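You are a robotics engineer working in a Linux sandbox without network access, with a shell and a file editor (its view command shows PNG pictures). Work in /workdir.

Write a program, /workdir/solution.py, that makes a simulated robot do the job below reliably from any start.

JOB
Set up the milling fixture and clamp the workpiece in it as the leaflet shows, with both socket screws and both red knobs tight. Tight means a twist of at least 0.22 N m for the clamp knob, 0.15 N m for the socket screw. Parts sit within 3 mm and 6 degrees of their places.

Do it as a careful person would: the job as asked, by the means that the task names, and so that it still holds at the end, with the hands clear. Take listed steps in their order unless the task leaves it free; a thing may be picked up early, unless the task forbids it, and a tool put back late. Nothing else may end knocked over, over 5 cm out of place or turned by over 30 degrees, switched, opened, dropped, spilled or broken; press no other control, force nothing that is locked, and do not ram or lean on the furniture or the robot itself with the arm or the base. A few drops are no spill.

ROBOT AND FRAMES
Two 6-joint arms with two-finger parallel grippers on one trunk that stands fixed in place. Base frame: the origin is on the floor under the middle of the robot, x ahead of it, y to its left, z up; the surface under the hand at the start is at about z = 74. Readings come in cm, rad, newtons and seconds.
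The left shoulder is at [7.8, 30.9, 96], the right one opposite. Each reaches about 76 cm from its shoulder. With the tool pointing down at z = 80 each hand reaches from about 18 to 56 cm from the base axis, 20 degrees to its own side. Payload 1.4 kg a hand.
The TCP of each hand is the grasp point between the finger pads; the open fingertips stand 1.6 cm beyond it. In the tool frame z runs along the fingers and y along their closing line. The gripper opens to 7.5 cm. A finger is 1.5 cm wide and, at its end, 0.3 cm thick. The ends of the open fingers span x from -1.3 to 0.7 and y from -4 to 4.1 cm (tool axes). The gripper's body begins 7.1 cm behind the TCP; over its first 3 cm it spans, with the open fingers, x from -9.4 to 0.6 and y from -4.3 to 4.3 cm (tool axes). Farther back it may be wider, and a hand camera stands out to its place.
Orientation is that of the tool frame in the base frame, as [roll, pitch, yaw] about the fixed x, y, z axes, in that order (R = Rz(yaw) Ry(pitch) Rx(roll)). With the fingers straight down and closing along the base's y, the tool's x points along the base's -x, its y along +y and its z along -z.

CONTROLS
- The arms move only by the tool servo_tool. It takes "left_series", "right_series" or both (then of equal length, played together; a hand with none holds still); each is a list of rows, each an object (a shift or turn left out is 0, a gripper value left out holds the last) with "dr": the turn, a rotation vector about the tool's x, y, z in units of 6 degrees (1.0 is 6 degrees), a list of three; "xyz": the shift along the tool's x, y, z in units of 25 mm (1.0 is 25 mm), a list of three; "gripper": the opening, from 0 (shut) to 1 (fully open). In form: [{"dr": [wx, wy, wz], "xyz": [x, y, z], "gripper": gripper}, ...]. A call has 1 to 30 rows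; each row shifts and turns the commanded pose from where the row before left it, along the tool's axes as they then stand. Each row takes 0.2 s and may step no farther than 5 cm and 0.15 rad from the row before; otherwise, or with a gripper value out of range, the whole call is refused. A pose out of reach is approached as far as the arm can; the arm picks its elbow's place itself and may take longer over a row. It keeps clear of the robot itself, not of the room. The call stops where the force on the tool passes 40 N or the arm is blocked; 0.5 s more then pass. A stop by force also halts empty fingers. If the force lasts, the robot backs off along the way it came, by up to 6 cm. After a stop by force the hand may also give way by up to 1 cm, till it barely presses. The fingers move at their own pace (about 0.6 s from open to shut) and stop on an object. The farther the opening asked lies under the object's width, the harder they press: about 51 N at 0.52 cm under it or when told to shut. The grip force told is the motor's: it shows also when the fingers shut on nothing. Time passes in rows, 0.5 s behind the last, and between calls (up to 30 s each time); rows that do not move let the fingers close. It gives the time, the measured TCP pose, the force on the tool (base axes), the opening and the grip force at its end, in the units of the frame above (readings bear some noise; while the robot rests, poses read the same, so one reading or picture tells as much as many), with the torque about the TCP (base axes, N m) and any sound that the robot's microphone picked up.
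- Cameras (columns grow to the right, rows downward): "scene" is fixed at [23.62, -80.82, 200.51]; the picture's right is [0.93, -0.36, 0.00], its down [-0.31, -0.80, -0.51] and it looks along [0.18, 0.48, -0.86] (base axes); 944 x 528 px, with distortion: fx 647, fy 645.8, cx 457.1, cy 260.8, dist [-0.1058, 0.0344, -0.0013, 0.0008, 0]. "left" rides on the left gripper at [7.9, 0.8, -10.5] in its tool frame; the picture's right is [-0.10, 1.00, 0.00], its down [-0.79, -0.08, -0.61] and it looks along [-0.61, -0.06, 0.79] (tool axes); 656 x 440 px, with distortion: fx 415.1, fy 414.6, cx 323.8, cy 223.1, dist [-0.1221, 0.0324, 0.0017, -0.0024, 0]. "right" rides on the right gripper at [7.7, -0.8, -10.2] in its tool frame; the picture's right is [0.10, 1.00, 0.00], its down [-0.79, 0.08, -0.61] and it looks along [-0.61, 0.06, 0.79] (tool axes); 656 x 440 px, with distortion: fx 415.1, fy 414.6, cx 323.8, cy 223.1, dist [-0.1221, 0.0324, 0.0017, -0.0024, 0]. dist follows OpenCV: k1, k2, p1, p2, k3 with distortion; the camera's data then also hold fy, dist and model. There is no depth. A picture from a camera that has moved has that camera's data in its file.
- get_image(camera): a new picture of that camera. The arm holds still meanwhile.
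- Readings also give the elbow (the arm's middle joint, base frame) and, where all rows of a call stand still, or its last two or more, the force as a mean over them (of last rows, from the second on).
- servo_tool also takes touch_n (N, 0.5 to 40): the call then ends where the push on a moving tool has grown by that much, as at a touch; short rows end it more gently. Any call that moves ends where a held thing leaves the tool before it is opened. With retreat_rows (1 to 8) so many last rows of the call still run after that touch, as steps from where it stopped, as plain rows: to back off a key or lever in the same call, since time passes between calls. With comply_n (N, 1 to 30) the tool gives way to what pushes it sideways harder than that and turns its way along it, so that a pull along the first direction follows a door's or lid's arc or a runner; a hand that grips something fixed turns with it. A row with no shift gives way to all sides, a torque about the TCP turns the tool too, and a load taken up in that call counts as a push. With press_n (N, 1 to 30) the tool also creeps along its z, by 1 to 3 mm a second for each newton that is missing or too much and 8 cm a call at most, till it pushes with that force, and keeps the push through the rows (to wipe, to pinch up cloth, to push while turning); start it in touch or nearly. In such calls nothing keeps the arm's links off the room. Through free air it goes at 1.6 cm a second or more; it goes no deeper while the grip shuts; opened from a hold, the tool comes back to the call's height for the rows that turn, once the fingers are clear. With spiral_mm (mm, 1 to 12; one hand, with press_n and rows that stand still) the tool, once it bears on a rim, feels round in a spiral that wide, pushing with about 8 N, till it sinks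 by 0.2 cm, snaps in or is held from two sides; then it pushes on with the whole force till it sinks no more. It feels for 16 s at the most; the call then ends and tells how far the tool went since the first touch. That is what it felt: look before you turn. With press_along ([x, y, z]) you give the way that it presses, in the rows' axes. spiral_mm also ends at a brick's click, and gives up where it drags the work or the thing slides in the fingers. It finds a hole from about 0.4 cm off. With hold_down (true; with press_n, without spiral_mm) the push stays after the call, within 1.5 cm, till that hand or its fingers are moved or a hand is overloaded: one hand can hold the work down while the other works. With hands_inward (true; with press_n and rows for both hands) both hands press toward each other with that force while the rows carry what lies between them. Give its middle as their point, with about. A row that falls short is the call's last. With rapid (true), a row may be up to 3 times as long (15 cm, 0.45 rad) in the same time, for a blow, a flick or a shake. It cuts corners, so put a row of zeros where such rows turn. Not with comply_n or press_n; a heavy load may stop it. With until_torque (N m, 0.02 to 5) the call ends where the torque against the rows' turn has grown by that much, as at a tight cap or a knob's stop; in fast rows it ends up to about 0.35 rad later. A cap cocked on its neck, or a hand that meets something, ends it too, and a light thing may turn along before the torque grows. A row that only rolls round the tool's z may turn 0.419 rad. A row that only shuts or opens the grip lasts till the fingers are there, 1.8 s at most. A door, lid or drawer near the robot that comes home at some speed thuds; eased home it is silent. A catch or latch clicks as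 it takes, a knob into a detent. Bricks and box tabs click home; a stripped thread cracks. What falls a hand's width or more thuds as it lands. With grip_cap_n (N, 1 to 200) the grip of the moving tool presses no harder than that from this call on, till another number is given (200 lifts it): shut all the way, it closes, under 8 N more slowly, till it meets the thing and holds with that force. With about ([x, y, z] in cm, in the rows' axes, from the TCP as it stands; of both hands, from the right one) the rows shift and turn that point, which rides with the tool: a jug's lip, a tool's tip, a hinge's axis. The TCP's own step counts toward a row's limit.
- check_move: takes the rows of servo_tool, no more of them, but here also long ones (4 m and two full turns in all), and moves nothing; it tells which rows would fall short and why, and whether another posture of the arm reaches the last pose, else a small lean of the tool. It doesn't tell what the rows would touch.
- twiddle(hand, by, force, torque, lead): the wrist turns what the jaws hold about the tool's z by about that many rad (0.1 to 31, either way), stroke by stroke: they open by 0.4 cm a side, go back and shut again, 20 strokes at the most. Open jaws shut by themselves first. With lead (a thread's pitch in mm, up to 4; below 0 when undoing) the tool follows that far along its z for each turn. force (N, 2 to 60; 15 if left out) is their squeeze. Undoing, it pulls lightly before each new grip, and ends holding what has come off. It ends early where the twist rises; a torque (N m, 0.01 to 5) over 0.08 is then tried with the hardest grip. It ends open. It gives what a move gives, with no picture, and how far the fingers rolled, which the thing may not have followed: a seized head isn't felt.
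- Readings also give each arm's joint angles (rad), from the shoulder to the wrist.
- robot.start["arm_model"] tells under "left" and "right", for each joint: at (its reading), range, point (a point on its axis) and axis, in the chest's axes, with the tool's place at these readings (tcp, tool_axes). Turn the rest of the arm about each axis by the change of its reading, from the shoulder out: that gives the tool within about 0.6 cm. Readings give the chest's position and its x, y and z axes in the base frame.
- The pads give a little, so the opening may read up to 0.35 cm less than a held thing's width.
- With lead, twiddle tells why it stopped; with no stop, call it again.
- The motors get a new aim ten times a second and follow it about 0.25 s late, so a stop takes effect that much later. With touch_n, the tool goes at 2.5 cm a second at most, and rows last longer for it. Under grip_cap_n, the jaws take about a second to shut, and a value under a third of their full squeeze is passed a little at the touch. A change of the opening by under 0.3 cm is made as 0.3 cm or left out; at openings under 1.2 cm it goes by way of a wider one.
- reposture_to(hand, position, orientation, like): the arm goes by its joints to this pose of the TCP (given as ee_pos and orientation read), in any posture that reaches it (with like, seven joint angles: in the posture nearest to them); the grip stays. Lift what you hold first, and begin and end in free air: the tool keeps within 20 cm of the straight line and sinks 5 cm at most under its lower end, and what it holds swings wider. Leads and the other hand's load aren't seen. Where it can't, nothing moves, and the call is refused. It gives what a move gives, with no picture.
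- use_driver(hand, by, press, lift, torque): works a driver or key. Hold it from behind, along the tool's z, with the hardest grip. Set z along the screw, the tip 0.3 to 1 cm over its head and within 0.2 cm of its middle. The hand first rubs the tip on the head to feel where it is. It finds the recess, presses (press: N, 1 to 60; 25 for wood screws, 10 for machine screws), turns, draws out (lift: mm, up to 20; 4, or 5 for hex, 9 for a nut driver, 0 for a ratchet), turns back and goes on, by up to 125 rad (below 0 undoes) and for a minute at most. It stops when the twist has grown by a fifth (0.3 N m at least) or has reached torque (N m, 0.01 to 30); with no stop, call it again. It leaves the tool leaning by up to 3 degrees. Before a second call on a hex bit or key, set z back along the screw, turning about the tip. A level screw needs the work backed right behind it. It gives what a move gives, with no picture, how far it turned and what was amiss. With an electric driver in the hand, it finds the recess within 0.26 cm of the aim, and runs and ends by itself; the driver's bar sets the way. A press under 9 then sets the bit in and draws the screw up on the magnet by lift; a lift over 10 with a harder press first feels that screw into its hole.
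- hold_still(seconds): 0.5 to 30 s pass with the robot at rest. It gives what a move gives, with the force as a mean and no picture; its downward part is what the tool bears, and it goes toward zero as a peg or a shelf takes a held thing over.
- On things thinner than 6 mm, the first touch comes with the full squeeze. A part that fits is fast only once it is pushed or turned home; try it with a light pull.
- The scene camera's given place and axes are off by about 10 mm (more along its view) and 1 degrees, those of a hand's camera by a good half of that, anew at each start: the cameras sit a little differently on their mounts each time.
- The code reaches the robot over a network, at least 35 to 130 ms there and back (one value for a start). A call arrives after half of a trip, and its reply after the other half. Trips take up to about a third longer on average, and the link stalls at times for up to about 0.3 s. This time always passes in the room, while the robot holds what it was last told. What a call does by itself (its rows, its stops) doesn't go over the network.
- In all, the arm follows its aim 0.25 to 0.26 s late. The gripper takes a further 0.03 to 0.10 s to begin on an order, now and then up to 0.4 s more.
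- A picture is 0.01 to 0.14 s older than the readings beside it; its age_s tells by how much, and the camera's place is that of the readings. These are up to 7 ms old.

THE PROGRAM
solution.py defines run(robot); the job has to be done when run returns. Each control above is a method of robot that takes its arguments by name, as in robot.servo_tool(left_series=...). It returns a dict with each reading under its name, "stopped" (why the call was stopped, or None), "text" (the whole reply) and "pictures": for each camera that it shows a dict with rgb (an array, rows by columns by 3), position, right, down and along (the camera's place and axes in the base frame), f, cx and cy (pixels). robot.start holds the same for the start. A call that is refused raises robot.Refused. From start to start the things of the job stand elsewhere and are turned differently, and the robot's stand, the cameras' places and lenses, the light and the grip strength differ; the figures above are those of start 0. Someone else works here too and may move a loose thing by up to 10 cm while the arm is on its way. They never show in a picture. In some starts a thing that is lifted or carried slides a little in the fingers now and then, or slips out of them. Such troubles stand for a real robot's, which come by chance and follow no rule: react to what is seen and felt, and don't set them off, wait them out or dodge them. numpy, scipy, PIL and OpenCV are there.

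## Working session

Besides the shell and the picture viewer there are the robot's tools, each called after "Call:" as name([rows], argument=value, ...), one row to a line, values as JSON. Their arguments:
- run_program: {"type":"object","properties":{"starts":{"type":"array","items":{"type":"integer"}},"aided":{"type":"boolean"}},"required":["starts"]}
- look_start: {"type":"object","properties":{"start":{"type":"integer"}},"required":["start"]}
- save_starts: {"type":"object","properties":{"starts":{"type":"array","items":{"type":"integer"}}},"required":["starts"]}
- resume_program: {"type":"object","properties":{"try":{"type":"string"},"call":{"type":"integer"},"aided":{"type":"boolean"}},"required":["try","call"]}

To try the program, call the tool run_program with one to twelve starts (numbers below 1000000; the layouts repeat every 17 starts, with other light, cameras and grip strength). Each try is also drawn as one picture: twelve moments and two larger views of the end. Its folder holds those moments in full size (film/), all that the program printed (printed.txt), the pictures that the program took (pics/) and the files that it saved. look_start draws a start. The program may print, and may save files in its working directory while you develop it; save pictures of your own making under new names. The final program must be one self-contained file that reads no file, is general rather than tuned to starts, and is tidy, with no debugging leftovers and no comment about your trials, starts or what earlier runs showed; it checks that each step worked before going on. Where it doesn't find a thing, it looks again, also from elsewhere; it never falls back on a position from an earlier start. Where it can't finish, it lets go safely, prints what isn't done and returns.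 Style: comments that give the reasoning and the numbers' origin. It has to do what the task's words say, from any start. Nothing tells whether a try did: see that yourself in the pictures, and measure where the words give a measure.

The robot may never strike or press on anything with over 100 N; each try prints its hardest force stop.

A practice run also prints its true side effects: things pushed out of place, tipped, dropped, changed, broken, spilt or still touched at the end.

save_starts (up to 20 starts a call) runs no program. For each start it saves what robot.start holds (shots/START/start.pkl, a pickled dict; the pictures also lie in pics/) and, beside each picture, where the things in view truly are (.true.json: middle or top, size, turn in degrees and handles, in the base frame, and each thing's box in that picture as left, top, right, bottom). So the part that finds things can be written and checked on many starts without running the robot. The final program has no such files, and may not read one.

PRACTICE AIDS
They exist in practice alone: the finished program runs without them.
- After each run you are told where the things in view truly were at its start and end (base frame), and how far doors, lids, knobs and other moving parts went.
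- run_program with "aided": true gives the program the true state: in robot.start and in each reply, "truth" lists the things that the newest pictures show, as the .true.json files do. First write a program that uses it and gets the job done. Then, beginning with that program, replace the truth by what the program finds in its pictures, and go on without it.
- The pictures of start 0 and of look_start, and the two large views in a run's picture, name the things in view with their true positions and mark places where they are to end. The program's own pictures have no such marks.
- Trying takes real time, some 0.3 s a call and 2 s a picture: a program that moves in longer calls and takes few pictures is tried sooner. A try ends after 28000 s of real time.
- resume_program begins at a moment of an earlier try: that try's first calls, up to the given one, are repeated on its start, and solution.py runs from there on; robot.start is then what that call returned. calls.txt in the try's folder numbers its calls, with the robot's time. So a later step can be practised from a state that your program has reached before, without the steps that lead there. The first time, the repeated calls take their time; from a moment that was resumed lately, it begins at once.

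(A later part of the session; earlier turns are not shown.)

```bash
cd /workdir; cat > dev/lg.sh <<'E'
#!/bin/bash
# dev/lg.sh RUN [from-call] [to-call]
awk -v a=${2:-0} -v b=${3:-99999} '($1+0>=a && $1+0<=b) || $1+0==0' /workdir/runs/$1/dev.txt | sed 's/array//g; s/np.float64//g; s/  */ /g; s/\[ /[/g; s/0\./\./g' | cut -c1-${W:-170}
E
chmod +x dev/lg.sh; dev/lg.sh 016_start9 150 | head -120
```

```text
 150 282 hand .90 [-.06 -.02 .21] reg 105 .61 [.04 .06 .01] at [-.39 -. .4 ] #2
 157 298 hand .89 [-.15 .27 -1.85] reg 100 .61 [.05 .06 .02] at [.44 . .38] #3
 165 315 hand .91 [-.02 .02 -.18] reg 113 .67 [.09 .07 .07] at [.04 .11 .68] #4
 172 334 probe [.18 .05 .01] [.2 . 1.4]
 176 338 check .78 [-.18 .17 . -.04 -.47 .11] #5
 176 338 == ck 176 socket screw
 181 353 take socket screw right cost 14.0 r1 lean 20 q [.81 .43 .28] off [-.28 -.09 .21] #6
 185 362 grip miss [-.24 -.14 -.15] opening 1.15
 190 374 hand .49 [-.03 -.03 .95] reg 0 .00 [. . .] at #7
 192 378 laid [-.2 -.1 .16 -. .01 -. ]
 200 399 take socket screw left cost 5.1 r0 lean 27 q [.77 .3 .21] off [.05 -.23 .17] #8
 203 404 grip miss [.09 -.03 -.09] opening 1.15
 208 415 hand .85 [-.15 -.18 -4.59] reg 226 .76 [-.07 .48 .08] at [.55 1.05 .97] #9
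 216 431 hand .81 [.05 .16 2.67] reg 226 .72 [-.06 .28 .1 ] at [-.01 -.37 .36] #10
 224 447 hand .78 [-.02 -.01 -.56] reg 229 .74 [-.09 .31 .14] at [.38 -.08 .8 ] #11
 229 458 probe [.08 -.08 -.11] [-3.7 -.4 2. ]
 230 461 probe [.5 -.07 -.03] [-.9 .3 .9]
 231 464 probe [.54 -.15 .02] [1.4 .5 -.7]
 232 468 probe [.58 -.09 -.07] [1.2 .6 1. ]
 236 473 hand .71 [-.03 . -.45] reg 226 .73 [-.13 .31 .12] at [.06 -.01 .57] #12
 237 475 probe [-.17 -.03 -.18] [-1.6 .8 2.7]
 238 478 probe [-.2 -.15 -.09] [-4.3 -.7 2.6]
 239 481 probe [-.58 -.13 -.08] [-3.6 -1.3 3.3]
 240 485 probe [-.4 -.23 -.06] [.8 1.1 2.5]
 244 490 hand .71 [-.06 -.05 -1.75] reg 234 .74 [-.11 .3 .11] at [.12 .03 .6 ] #13
 252 506 hand .85 [.01 .05 .63] reg 226 .71 [-.07 .3 .11] at [.18 -.09 .58] #14
 258 517 hand .85 [-.03 -.03 -.78] reg 221 .70 [-.06 .29 .11] at [.19 .02 .62] #15
 263 529 probe [-.09 .01 -.48] [-2.3 -.2 1.4]
 264 530 down [-.31 .05 -.21] [-3.2 -.4 1.1]
 264 530 first run [. -11.46]
 266 532 stroke T [.3] lag [5] dz [1.5 1.5] F [3.9 3.9] z 1.58 1.15 
 267 534 STOPPED stopped (left hand): the arm was blocked (hand on something outside); the commanded pose is now the measured one
 268 534 hand .83 [.42 .66 17.11] reg 6 .02 [. . .] at [5.26 -1.4 3.57] #16
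 269 536 STOPPED stopped in row 1 (left hand): the arm was blocked (hand on something outside); the commanded pose is now the measured one
 269 536 run [36. -36.] lean 42.00
 277 555 regrip [-9.16 -5.11 -5.5 ] .00 turns .03
 281 560 stroke T [.04 .05 .03 .04] lag [9 9 3 -1] dz [1.34 1.12] F [-1.6 -1.5] z 1.09 .00 
 285 566 look .00 [5.26 -1.4 5.74] .57 #17
 286 567 regrip [-8.93 -5.86 -4.82] .00 turns .23
 290 573 stroke T [.05 .05 .06 .09] lag [8 6 5 1] dz [9.52 1.02] F [-1.8 . ] z 9.96 .00 
 293 578 regrip [-8.93 -5.82 -4.96] .00 turns .43
 297 583 stroke T [-.02 .05 .06 -. ] lag [9 9 6 -1] dz [9.63 9.82] F [.2 -.5] z 9.74 .00 
 300 589 regrip [-8.88 -5.82 -5.07] .00 turns .63
 304 594 stroke T [.01 .05 .07 .03] lag [9 6 4 0] dz [9.61 1.17] F [-.5 -.9] z 1.05 .00 
 307 600 regrip [-8.89 -5.77 -5.07] .00 turns .83
 311 605 stroke T [.08 .09 -.03 .11] lag [8 8 3 1] dz [9.76 1. ] F [-1. -.6] z 9.87 .00 
 315 611 look .00 [5.26 -1.4 5.64] .47 #18
 316 612 regrip [-8.89 -5.8 -4.99] .00 turns 1.03
 320 617 stroke T [.02 .04 .06 .1 ] lag [10 6 8 0] dz [9.64 9.78] F [-1.6 -1.1] z 9.62 .00 
 323 623 regrip [-8.91 -5.73 -5.06] .00 turns 1.23
 327 628 stroke T [.01 .07 .08 .06] lag [6 7 4 2] dz [9.68 1.17] F [-1.3 .2] z 9.98 .00 
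 330 634 regrip [-8.92 -5.72 -5.03] .00 turns 1.43
 334 639 stroke T [-.02 .01 .13 .14] lag [6 6 8 -1] dz [9.59 9.89] F [-.9 -1.5] z 9.68 .00 
 337 644 regrip [-8.89 -5.7 -5.04] .00 turns 1.63
 341 650 stroke T [.08 .06 .09 .12] lag [7 7 4 -1] dz [9.71 1.1 ] F [-.5 -1.2] z 9.86 .00 
 345 656 look .00 [5.26 -1.4 5.54] .37 #19
 346 657 regrip [-8.8 -5.82 -4.93] .00 turns 1.83
 350 662 stroke T [.02 .02 .06 .05] lag [8 9 3 1] dz [9.42 1.03] F [-1.1 -.2] z 9.76 .00 
 353 668 regrip [-8.74 -5.73 -5.15] .00 turns 2.03
 357 673 stroke T [.04 .07 .08 .03] lag [9 6 7 2] dz [9.67 9.92] F [-1. -1.] z 9.63 .00 
 360 678 regrip [-8.79 -5.78 -5.06] .00 turns 2.23
 364 684 stroke T [.03 .03 .06 .04] lag [6 6 6 1] dz [9.6 1.06] F [-.8 -.8] z 9.74 .00 
 367 689 regrip [-8.85 -5.65 -5.08] .00 turns 2.43
 371 694 stroke T [.05 .03 .12 .09] lag [9 11 5 1] dz [9.71 1. ] F [-1.1 -1.3] z 9.66 .00 
 375 700 look .00 [5.27 -1.4 5.59] .27 #20
 376 702 regrip [-8.8 -5.71 -5.07] .00 turns 2.63
 380 707 stroke T [.03 .15 .04 .09] lag [6 6 8 0] dz [9.69 9.86] F [-.9 -.3] z 9.49 .00 
 383 712 regrip [-8.85 -5.7 -5.14] .00 turns 2.83
 387 718 stroke T [-.06 .06 .04 .07] lag [9 10 3 -1] dz [9.73 9.71] F [-1.5 -.4] z 9.32 .00 
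 390 724 regrip [-8.78 -5.69 -5.03] .00 turns 3.03
 394 729 stroke T [-.02 .08 .05 .08] lag [9 9 3 1] dz [9.51 1. ] F [-1. -1.] z 9.59 .00 
 397 734 regrip [-8.83 -5.68 -5.11] .00 turns 3.23
 401 740 stroke T [.09 .03 .03 .06] lag [9 10 4 0] dz [9.5 1.21] F [.2 .2] z 9.78 .00 
 405 746 look .00 [5.25 -1.41 5.38] .17 #21
 406 747 regrip [-8.89 -5.73 -5.05] .00 turns 3.43
 410 752 stroke T [.04 .06 .06 .07] lag [8 8 5 0] dz [9.69 1.05] F [-.6 -1.2] z 9.59 .00 
 413 758 regrip [-8.83 -5.67 -5.09] .00 turns 3.63
 417 763 stroke T [.02 .03 .06 .13] lag [7 9 3 1] dz [9.77 9.95] F [-1.2 -.9] z 9.47 .00 
 420 768 regrip [-8.69 -5.68 -5.06] .00 turns 3.83
 424 774 stroke T [.01 .01 .02 .04] lag [7 8 5 3] dz [9.55 1.21] F [-1.5 -.9] z 9.69 .00 
 427 779 regrip [-8.68 -5.72 -5.22] .00 turns 4.03
 431 784 stroke T [.06 -.01 .04 .06] lag [6 6 3 -1] dz [9.61 9.82] F [-1.3 -1.4] z 9.28 .00 
 435 791 look .00 [5.26 -1.4 5.24] .07 #22
 436 792 regrip [-8.75 -5.7 -5.11] .00 turns 4.23
 440 797 stroke T [.04 -.03 .15 .08] lag [8 8 5 0] dz [9.59 1.16] F [-.6 .1] z 9.60 .00 
 443 803 regrip [-8.85 -5.61 -5.12] .00 turns 4.43
 447 808 stroke T [.02 -.01 .03 .1 ] lag [7 7 3 2] dz [9.66 1.15] F [-.8 -.6] z 9.56 .00 
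 450 814 regrip [-8.68 -5.68 -5.14] .00 turns 4.63
 454 819 stroke T [.02 .02 .02 .03] lag [7 8 7 -1] dz [9.53 9.8 ] F [-2. -.6] z 9.19 .00 
 457 825 regrip [-8.69 -5.63 -5.12] .00 turns 4.83
 461 830 stroke T [.01 .02 .01 .09] lag [8 8 8 0] dz [9.66 9.83] F [-.9 -.7] z 9.20 .00 
 465 836 look .00 [5.25 -1.41 5.29] .00 #23
 466 837 regrip [-8.74 -5.65 -5.1 ] .00 turns 5.03
 470 842 stroke T [.01 .07 .08 .14] lag [7 7 4 -1] dz [9.7 1.01] F [-1.1 -1.4] z 9.38 .00 
 473 848 regrip [-8.67 -5.59 -5.08] .00 turns 5.23
 477 853 stroke T [.01 .04 .07 .06] lag [8 8 5 0] dz [9.55 1.08] F [-.4 -.9] z 9.44 .00 
 480 858 regrip [-8.66 -5.62 -5.13] .00 turns 5.43
 484 864 stroke T [.04 .02 .06 .05] lag [8 8 4 0] dz [9.48 1.12] F [-1.5 -.8] z 9.49 .00 
 487 869 regrip [-8.66 -5.58 -5.15] .00 turns 5.63
 491 874 stroke T [.01 .06 .05 .02] lag [8 8 5 0] dz [9.62 1.05] F [-1.4 -1.8] z 9.42 .00 
 495 880 look .00 [5.25 -1.4 5.2 ] .00 #24
 496 882 regrip [-8.63 -5.59 -5.12] .00 turns 5.83
 500 887 stroke T [.01 -.05 -.02 . ] lag [9 8 5 -1] dz [9.68 9.94] F [-1. -.6] z 9.30 .00 
 503 892 regrip [-8.63 -5.53 -5.06] .00 turns 6.03
 507 898 stroke T [.03 -. .12 .13] lag [6 7 4 -1] dz [9.51 1.02] F [-2.1 -.7] z 9.39 .00 
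 510 903 regrip [-8.52 -5.54 -5.16] .00 turns 6.23
 514 908 stroke T [-.03 .04 .09 .11] lag [10 6 5 0] dz [9.51 9.94] F [-1.2 -.1] z 9.30 .00 
 517 914 regrip [-8.56 -5.51 -5.26] .00 turns 6.43
 521 919 stroke T [. .05 .04 .11] lag [6 7 5 0] dz [9.6 9.94] F [-1.4 -1.1] z 9.30 .00 
 525 925 look .00 [5.27 -1.4 5.12] .00 #25
 526 926 regrip [-8.51 -5.55 -5.08] .00 turns 6.63
 530 932 stroke T [-. .14 .07 .04] lag [7 7 7 2] dz [9.52 1.04] F [-1.5 -.4] z 9.41 .00 
 533 937 regrip [-8.47 -5.47 -5.12] .00 turns 6.83
 537 942 stroke T [.03 .05 .08 .12] lag [9 11 4 1] dz [9.48 9.86] F [-.3 -1. ] z 9.22 .00 
 540 948 regrip [-8.47 -5.46 -5.15] .00 turns 7.03
 544 953 stroke T [.1 .08 .13 .1 ] lag [8 10 6 1] dz [9.51 9.83] F [-.9 -.8] z 9.20 .00 
 547 959 regrip [-8.44 -5.45 -5.15] .00 turns 7.23
 551 964 stroke T [.02 .02 .07 -.01] lag [8 9 2 1] dz [9.43 9.8 ] F [-1.3 -.1] z 9.16 .00 
 555 970 look .00 [5.26 -1.4 5.17] .00 #26
 556 971 regrip [-8.41 -5.39 -5.17] .00 turns 7.43
```

```bash
cd /workdir; wc -l dev/src/*.py; ls; ls runs 2>/dev/null | tail -20
```

```text
   102 dev/src/00_head.py
    96 dev/src/10_chain.py
   196 dev/src/20_arm.py
   176 dev/src/30_view.py
   225 dev/src/40_shapes.py
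   146 dev/src/50_calib.py
   191 dev/src/55_fit.py
   111 dev/src/60_find.py
    76 dev/src/70_plan.py
   127 dev/src/72_grips.py
   179 dev/src/75_cell.py
    90 dev/src/78_moves.py
   147 dev/src/80_hands.py
   107 dev/src/85_turn.py
    63 dev/src/90_job.py
  2032 total
__pycache__
dev
pics
runs
shots
solution.py
start0
v
012_start11
012_start12
012_start2
012_start3
012_start4
012_start5
012_start6
012_start7
012_start8
012_start9
013_start1
013_start10
013_start14
014_start9
015_start0
015_start4
015_start9
016_start0
016_start4
016_start9
```

```bash
cd /workdir; cat dev/src/00_head.py dev/src/10_chain.py dev/src/20_arm.py
```

```text
"""Set up the milling fixture and clamp the workpiece, in the leaflet's order."""
import functools
import itertools

import cv2
import numpy as np
from scipy.optimize import least_squares
from scipy.spatial import ConvexHull
from scipy.spatial.transform import Rotation

cv2.setNumThreads(1)
EX, EY, EZ = np.eye(3)
DOWN = np.diag([-1., 1., -1.])      # fingers down, closing along y, camera toward the robot
rad = np.radians


class Trouble(Exception):
    """A step didn't work; the message says which."""


class Dropped(Trouble):
    """The part has slipped out of the fingers."""


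# --------------------------------------------------------------------------- poses
# A pose is a 4 x 4 matrix; most helpers also take stacks of them.

def turn(axis, angle):
    """Rotation matrices about coordinate axis 0, 1 or 2."""
    angle = np.asarray(angle, float)
    i, j = (axis + 1) % 3, (axis + 2) % 3
    R = np.zeros(angle.shape + (3, 3))
    R[..., axis, axis] = 1
    R[..., i, i] = R[..., j, j] = np.cos(angle)
    R[..., j, i] = np.sin(angle)
    R[..., i, j] = -np.sin(angle)
    return R


def rot(vector):
    return Rotation.from_rotvec(vector).as_matrix()


def rotvec(R):
    return Rotation.from_matrix(R).as_rotvec()


def pose(p=(0, 0, 0), R=np.eye(3)):
    p, R = np.asarray(p, float), np.asarray(R, float)
    T = np.zeros(np.broadcast_shapes(p.shape[:-1], R.shape[:-2]) + (4, 4))
    T[..., :3, :3], T[..., :3, 3], T[..., 3, 3] = R, p, 1
    return T


def inv(T):
    R = np.swapaxes(T[..., :3, :3], -1, -2)
    return pose(-(R @ T[..., :3, 3:])[..., 0], R)


def apply(T, X):
    """Points X (n x 3) carried by the pose or poses T."""
    return np.asarray(X, float) @ np.swapaxes(T[..., :3, :3], -1, -2) + T[..., None, :3, 3]


def shifted(T, d):
    return pose(T[..., :3, 3] + d, T[..., :3, :3])


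def nudged(T, v):
    """T shifted by v[:3] and turned about its own origin by v[3:], in the outer axes."""
    return pose(T[:3, 3] + v[:3], rot(v[3:]) @ T[:3, :3])


def gap(A, B):
    """The nudge that takes B to A."""
    turned = A[..., :3, :3] @ np.swapaxes(B[..., :3, :3], -1, -2)
    return np.concatenate([A[..., :3, 3] - B[..., :3, 3], rotvec(turned)], -1)


def about(point, R):
    """The motion that turns by R about a point."""
    return pose(point - R @ point, R)


def norm(v):
    return np.linalg.norm(v, axis=-1)


def unit(v):
    v = np.asarray(v, float)
    return v / np.maximum(norm(v), 1e-12)[..., None]


def wrap(angle, period=2 * np.pi):
    return (angle + period / 2) % period - period / 2


def attitude(heading, tilt, roll=0.):
    """Tool axes: fingers down, rolled, then tipped forward along a heading (rad)."""
    return turn(2, heading) @ turn(1, -np.asarray(tilt)) @ turn(2, roll) @ DOWN


# --------------------------------------------------------------------------- arm geometry

class Chain:
    """Closed-form kinematics of one arm, with lengths taken from robot.start["arm_model"].

    The angles used here are the same for both arms: heading, three pitches in the arm's
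    plane, a swing out of that plane and the roll. The last two axes meet in one point.
    """

    def __init__(self, model, chest):
        real = [i for i, a in enumerate(model["axis"]) if norm(np.array(a)) > .5]
        point = np.array(model["point"])[real] + chest
        axis = unit(np.array(model["axis"])[real])
        tool = pose(model["tcp"] + chest, rot(rotvec(np.array(model["tool_axes"]).T)))
        self.base = np.r_[point[0, :2], point[1, 2]]
        wrist = point[4] + axis[4] * ((point[5] - point[4]) @ axis[4])
        self.lengths = norm(np.diff([self.base, *point[1:4], wrist], axis=0))
        self.wrist = apply(inv(tool), [wrist])[0]
        now = self.angles(tool)
        sign = np.sign((self.axes(now)[1] * axis).sum(1))
        ends = now[:, None] + sign[:, None] * (np.array(model["range"])[real]
                                               - np.array(model["at"])[real, None])
        self.low, self.high = ends.min(1), ends.max(1)
        self.low[2] = .12       # the elbow stays bent: stretched, a pose no longer fixes its angle

    def joints(self, q):
        """Shoulder, elbow, wrist-pitch and wrist points for the angles q (... x 6)."""
        lean = np.cumsum(q[..., 1:4], -1)
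        zero = np.zeros(q.shape[:-1] + (1,))
        out = self.lengths[0] + np.concatenate([zero, np.cumsum(self.lengths[1:] * np.sin(lean), -1)], -1)
        up = np.concatenate([zero, np.cumsum(self.lengths[1:] * np.cos(lean), -1)], -1)
        return self.base + np.stack([out * np.cos(q[..., :1]), out * np.sin(q[..., :1]), up], -1)

    def tool(self, q):
        R = (turn(2, q[..., 0]) @ turn(1, q[..., 1:4].sum(-1) - np.pi)
             @ turn(0, q[..., 4]) @ turn(2, q[..., 5]) @ DOWN)
        return pose(self.joints(q)[..., 3, :] - R @ self.wrist, R)

    def angles(self, T):
        """The elbow-up angles for tool poses T; the elbow is 0 where they lie too far."""
        offset, upper, fore, last = self.lengths
        w = apply(T, [self.wrist])[..., 0, :] - self.base
        heading = np.arctan2(w[..., 1], w[..., 0])
        M = turn(2, -heading) @ T[..., :3, :3] @ DOWN
        pitch = np.arctan2(M[..., 0, 2], M[..., 2, 2])
        out = norm(w[..., :2]) - offset + last * np.sin(pitch)
        up = w[..., 2] + last * np.cos(pitch)
        elbow = np.arccos(np.clip((out ** 2 + up ** 2 - upper ** 2 - fore ** 2) / (2 * upper * fore), -1, 1))
        shoulder = np.arctan2(out, up) - np.arctan2(fore * np.sin(elbow), upper + fore * np.cos(elbow))
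        return np.stack([heading, shoulder, elbow, pitch + np.pi - shoulder - elbow,
                         np.arcsin(np.clip(-M[..., 1, 2], -1, 1)),
                         np.arctan2(M[..., 1, 0], M[..., 1, 1])], -1)

    def raised(self, q, rise):
        """The angles with the hand `rise` cm higher; drawn in or tipped where they must be."""
        _, upper, fore, _ = self.lengths
        out = upper * np.sin(q[..., 1]) + fore * np.sin(q[..., 1] + q[..., 2])
        up = upper * np.cos(q[..., 1]) + fore * np.cos(q[..., 1] + q[..., 2]) + rise
        bend = np.clip((out ** 2 + up ** 2 - upper ** 2 - fore ** 2) / (2 * upper * fore), -.9, 1)
        elbow = np.maximum(np.arccos(bend), np.minimum(q[..., 2], .3))
        along, across = upper + fore * np.cos(elbow), fore * np.sin(elbow)
        shoulder = np.arccos(np.clip(up / np.hypot(along, across), -1, 1)) - np.arctan2(across, along)
        pitch = np.clip(q[..., 1:4].sum(-1) - shoulder - elbow, np.minimum(q[..., 3], self.low[3] + .1),
                        np.maximum(q[..., 3], self.high[3] - .1))
        q = np.array(np.broadcast_to(q, elbow.shape + (6,)))
        q[..., 1:4] = np.stack([shoulder, elbow, pitch], -1)
        return q

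    def slack(self, q):
        """How far the joint nearest to its end still is from it (rad)."""
        return np.minimum(q - self.low, self.high - q).min(-1)

    def axes(self, q):
        """A point on each joint's axis, and its direction."""
        P = self.joints(q)
        plane = turn(2, q[0]) @ turn(1, q[1:4].sum() - np.pi)
        return (np.array([self.base, P[0], P[1], P[2], P[3], P[3]]),
                np.array([EZ, plane[:, 1], plane[:, 1], plane[:, 1], plane[:, 0],
                          (plane @ turn(0, q[4]))[:, 2]]))

    def jacobian(self, q, point):
        """Speed of a point of the hand (cm) and its turning, for each joint's speed."""
        at, along = self.axes(q)
        return np.vstack([np.cross(along, point - at).T, along.T])

    def levers(self, q):
        """How far the arm's weight hangs out beyond each pitch joint (m); it loads the gears."""
        lean = np.cumsum(q[..., 1:4], -1)
        reach = self.lengths[1:] * np.sin(lean) / 100
        hand = reach[..., 2] * (1 + 1.3 * np.cos(q[..., 4]))
        zero = 0 * hand
        return np.stack([zero, 1.4 * reach[..., 0] + reach[..., 1] + .6 * hand,
                         reach[..., 1] + .6 * hand, .6 * hand,
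                         .06 * np.sin(q[..., 4]) * np.cos(lean[..., 2]), zero], -1)


# --------------------------------------------------------------------------- moving an arm
# All poses are in the plate's frame: origin on its top, midway between the two studs.

TABLE = -2.                 # the plate's top lies 2 cm over the table
FULL_OPENING = 7.5
# Friction keeps a joint behind its command (rad), the more the farther the arm hangs out.
DRAG = np.array([6.5, 9, 4, 20, 18, 15]) * 1e-3
DRAG_PER_LEVER = np.array([0, 47, 50, 40, 0, 0]) * 1e-3
SAG_PER_LEVER = np.array([0, 13, 0, 0, 0, 0]) * 1e-3
PLAY = np.array([2.8, 1.4, .5, .7, 2.3, 1.6]) * 1e-3        # gear play between motor and link
RUN_UP = np.array([14, 18, 22, 25, 25, 25]) * 1e-3      # longer than one stick-slip jump


class Arm:
    """One arm: what it was told, what it reads, and where its hand truly is.

    Joint angles are true ones, unless they are called readings or aims.
    """

    def __init__(self, robot, side):
        start = robot.start
        self.robot, self.side = robot, side
        self.chain = Chain(start["arm_model"][side], np.array(start["chest position"]))
        self.out = np.sign(self.chain.base[1])          # +1 on the left, -1 on the right
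        # The calibration refines these four; the task gives the table's height as 74 cm.
        self.stand = pose([0, 0, TABLE - 74])
        self.zero, self.flex = np.zeros(6), np.zeros(6)
        self.note(start)
        self.given_eye = self.eye = inv(self.chain.tool(self.reading)) @ camera_pose(start["pictures"][side])
        self.aim = self.goal = self.reading
        self.way = np.zeros(6)                          # the direction each joint last went
        self.extra_drag = np.zeros(6)
        self.in_step = False                            # whether the robot's command is known
        self.held = self.grasp = self.width = None      # the part in the hand, its pose there, its width
        self.table = None                               # the table's colour in this hand's pictures

    def note(self, reply):
        get = lambda name: reply[f"{self.side}_{name}"]
        R = Rotation.from_euler("xyz", get("orientation")).as_matrix()
        self.reading = self.chain.angles(pose(get("ee_pos"), R))
        self.opening, self.squeeze = get("opening"), get("grasp_force")
        self.force, self.torque = np.array(get("ft_force")), np.array(get("wrist_torque"))
        self.posture = get("joint angles")

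    def links(self):
        """The readings less the gear play: a link stays behind the motor that pushes it."""
        return self.reading - PLAY * np.sign(self.aim - self.reading)

    def true(self, links):
        return links + self.zero + self.flex * self.chain.levers(links)

    @property
    def q(self):
        return self.true(self.links())

    @property
    def goal(self):
        """Where the last motion was meant to end; kept as readings, to outlast a calibration."""
        return self.true(self.goal_links)

    @goal.setter
    def goal(self, q):
        self.goal_links = q - self.zero - self.flex * self.chain.levers(q - self.zero)

    def tool(self, q=None):
        return self.stand @ self.chain.tool(self.q if q is None else q)

    def angles(self, T):
        return self.chain.angles(inv(self.stand) @ T)

    def slack(self, q):
        return self.chain.slack(q - self.zero)

    def command(self, q, way):
        """The aim that brings the joints to q when they arrive in the directions `way`."""
        lever = self.chain.levers(q - self.zero)
        drag = DRAG + DRAG_PER_LEVER * abs(lever) + self.extra_drag + PLAY
        return q - self.zero - (self.flex + SAG_PER_LEVER) * lever + way * drag

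    def send(self, aims, pace=4.5, opening=None, **options):
        """Run the aims as servo rows of `pace` cm at most; tells whether a stop ended them."""
        path = [self.aim]
        for aim in np.clip(aims, self.chain.low + .005, self.chain.high - .005):
            for count in itertools.count(1):
                steps = np.linspace(path[-1], aim, count + 1)
                T = self.chain.tool(steps)
                step = gap(T[1:], T[:-1])
                if norm(step[:, :3]).max() < pace and norm(step[:, 3:]).max() < .14:
                    break
            path += list(steps[1:])
        T = self.chain.tool(np.array(path))
        rows = [{"xyz": (d[:3, 3] / 2.5).tolist(), "dr": (rotvec(d[:3, :3]) / rad(6)).tolist()}
                for d in inv(T[:-1]) @ T[1:]]
        if opening is not None:
            rows[0]["gripper"] = float(np.clip(opening / FULL_OPENING, 0, 1))
        for first in range(0, len(rows), 30):
            reply = self.robot.servo_tool(**{self.side + "_series": rows[first:first + 30]}, **options)
            self.note(reply)
            if reply["stopped"] or "commanded pose" in reply["text"]:
                # The robot has put its command about where the tool is.
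                self.aim, self.in_step = self.reading, False
                self.goal, self.way = self.q, np.zeros(6)
                self.check_hold("left the tool" in reply["text"])
                return True
            self.aim = path[min(first + 30, len(rows))]
            self.check_hold()
        return False

    def check_hold(self, gone=False):
        """Shut fingers that have lost their part close farther."""
        if self.held and (gone or self.opening < self.width - .6):
            raise Dropped(f"the {self.held.shape.name} slipped out of the fingers")

    def resync(self):
        """In free air, make the robot's command equal to the one tracked here."""
        if not self.in_step:
            T = self.chain.tool(self.aim)
            try:
                self.note(self.robot.reposture_to(
                    hand=self.side, position=T[:3, 3].tolist(), like=self.posture,
                    orientation=Rotation.from_matrix(T[:3, :3]).as_euler("xyz").tolist()))
                self.in_step = True
            except self.robot.Refused:
                pass

    def follow(self, path, trim=0, **options):
        """Go through joint angles, each aim ahead of its joint by that joint's friction."""
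        aims = []
        for q in path:
            way = np.where(abs(q - self.goal) > 1e-3, np.sign(q - self.goal), self.way)
            if (way != self.way).any():
                aims.append(self.command(self.goal, way) + trim)
            aims.append(self.command(q, way) + trim)
            self.goal, self.way = q, way
        return self.send(aims, **options)

    def line(self, T, step=1.):
        """Joint angles along the straight way from the present goal to the pose T."""
        start = self.tool(self.goal)
        whole = gap(T, start)
        count = int(max(norm(whole[:3]) / step, norm(whole[3:]) / .1)) + 1
        return self.angles(np.array([nudged(start, whole * k / count) for k in range(1, count + 1)]))

    def settle(self, T, point, within=.1, tries=6, trim=0):
        """Come down to rest so that a point of the hand is within `within` cm of where T has it.

        A joint that comes in slowly from one side stops nearly the same each time, so the
        approach is repeated with the miss taken off. Each joint comes from the side from
        which it would go on downward. Returns the trim, for going on.
        """
        q, over = self.angles(np.array([T, shifted(T, EZ)]))
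        way = np.where(abs(q - over) > 2e-3, np.sign(q - over), np.where(self.way, self.way, 1))
        back = q - way * np.maximum(abs(q - over), RUN_UP)
        lever = self.chain.jacobian(q, apply(inv(self.stand), [point])[0])[:3]
        for attempt in range(tries):
            aims = [self.command(back, -way)] * 2 if attempt or (way != self.way).any() else []
            aims += [self.command(x, way) for x in np.linspace(back, q, 6)[[0, 1, 2, 3, 4, 5, 5]]]
            self.goal, self.way = q, way
            if self.send(np.array(aims) + trim):
                raise Trouble("the hand met something on its way")
            miss = q - self.q
            if norm(lever @ miss * [1, 1, .4]) < within * (1 + .15 * attempt):
                break
            trim = trim + np.clip(miss, -.03, .03) * max(.8 - .25 * attempt, .35)
        return trim

    def sink(self, T, trim=0, step=.4):
        """Go on straight down to T. The joints that hardly move keep their side, and so their place."""
        path = self.line(T, step)
        way = np.where(abs(path[-1] - self.goal) > 4e-3, np.sign(path[-1] - self.goal), self.way)
        self.goal, self.way = path[-1], way
        return self.send(self.command(path[np.r_[:len(path), -1]], way) + trim)

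    def wiggle(self, size):
        """Swing the two soft wrist joints once round a circle of `size` rad, and come back."""
        aim, angle = self.aim, np.arange(1, 11) * np.pi / 4
        aims = np.tile(aim - self.way * DRAG * [0, 0, 0, 1, 1, 0], (10, 1))
        aims[:, 3:5] += size * np.c_[np.cos(angle), 1.3 * np.sin(angle)]
        return self.send(np.vstack([aims, aim, aim]))

    def grip(self, opening, force=200):
        """Move the fingers to an opening (cm), pressing with `force` N at most."""
        reply = self.robot.servo_tool(
            **{self.side + "_series": [{"gripper": float(np.clip(opening / FULL_OPENING, 0, 1))}]},
            grip_cap_n=force)
        self.note(reply)
        return self.opening

    def look(self):
        """A picture, once the soft joints have come to rest: it is older than its readings."""
        self.note(self.robot.hold_still(seconds=.9))
        shot = self.robot.get_image(camera=self.side)["pictures"][self.side]
        self.reading = self.chain.angles(camera_pose(shot) @ inv(self.given_eye))
        return View(self, shot)
```

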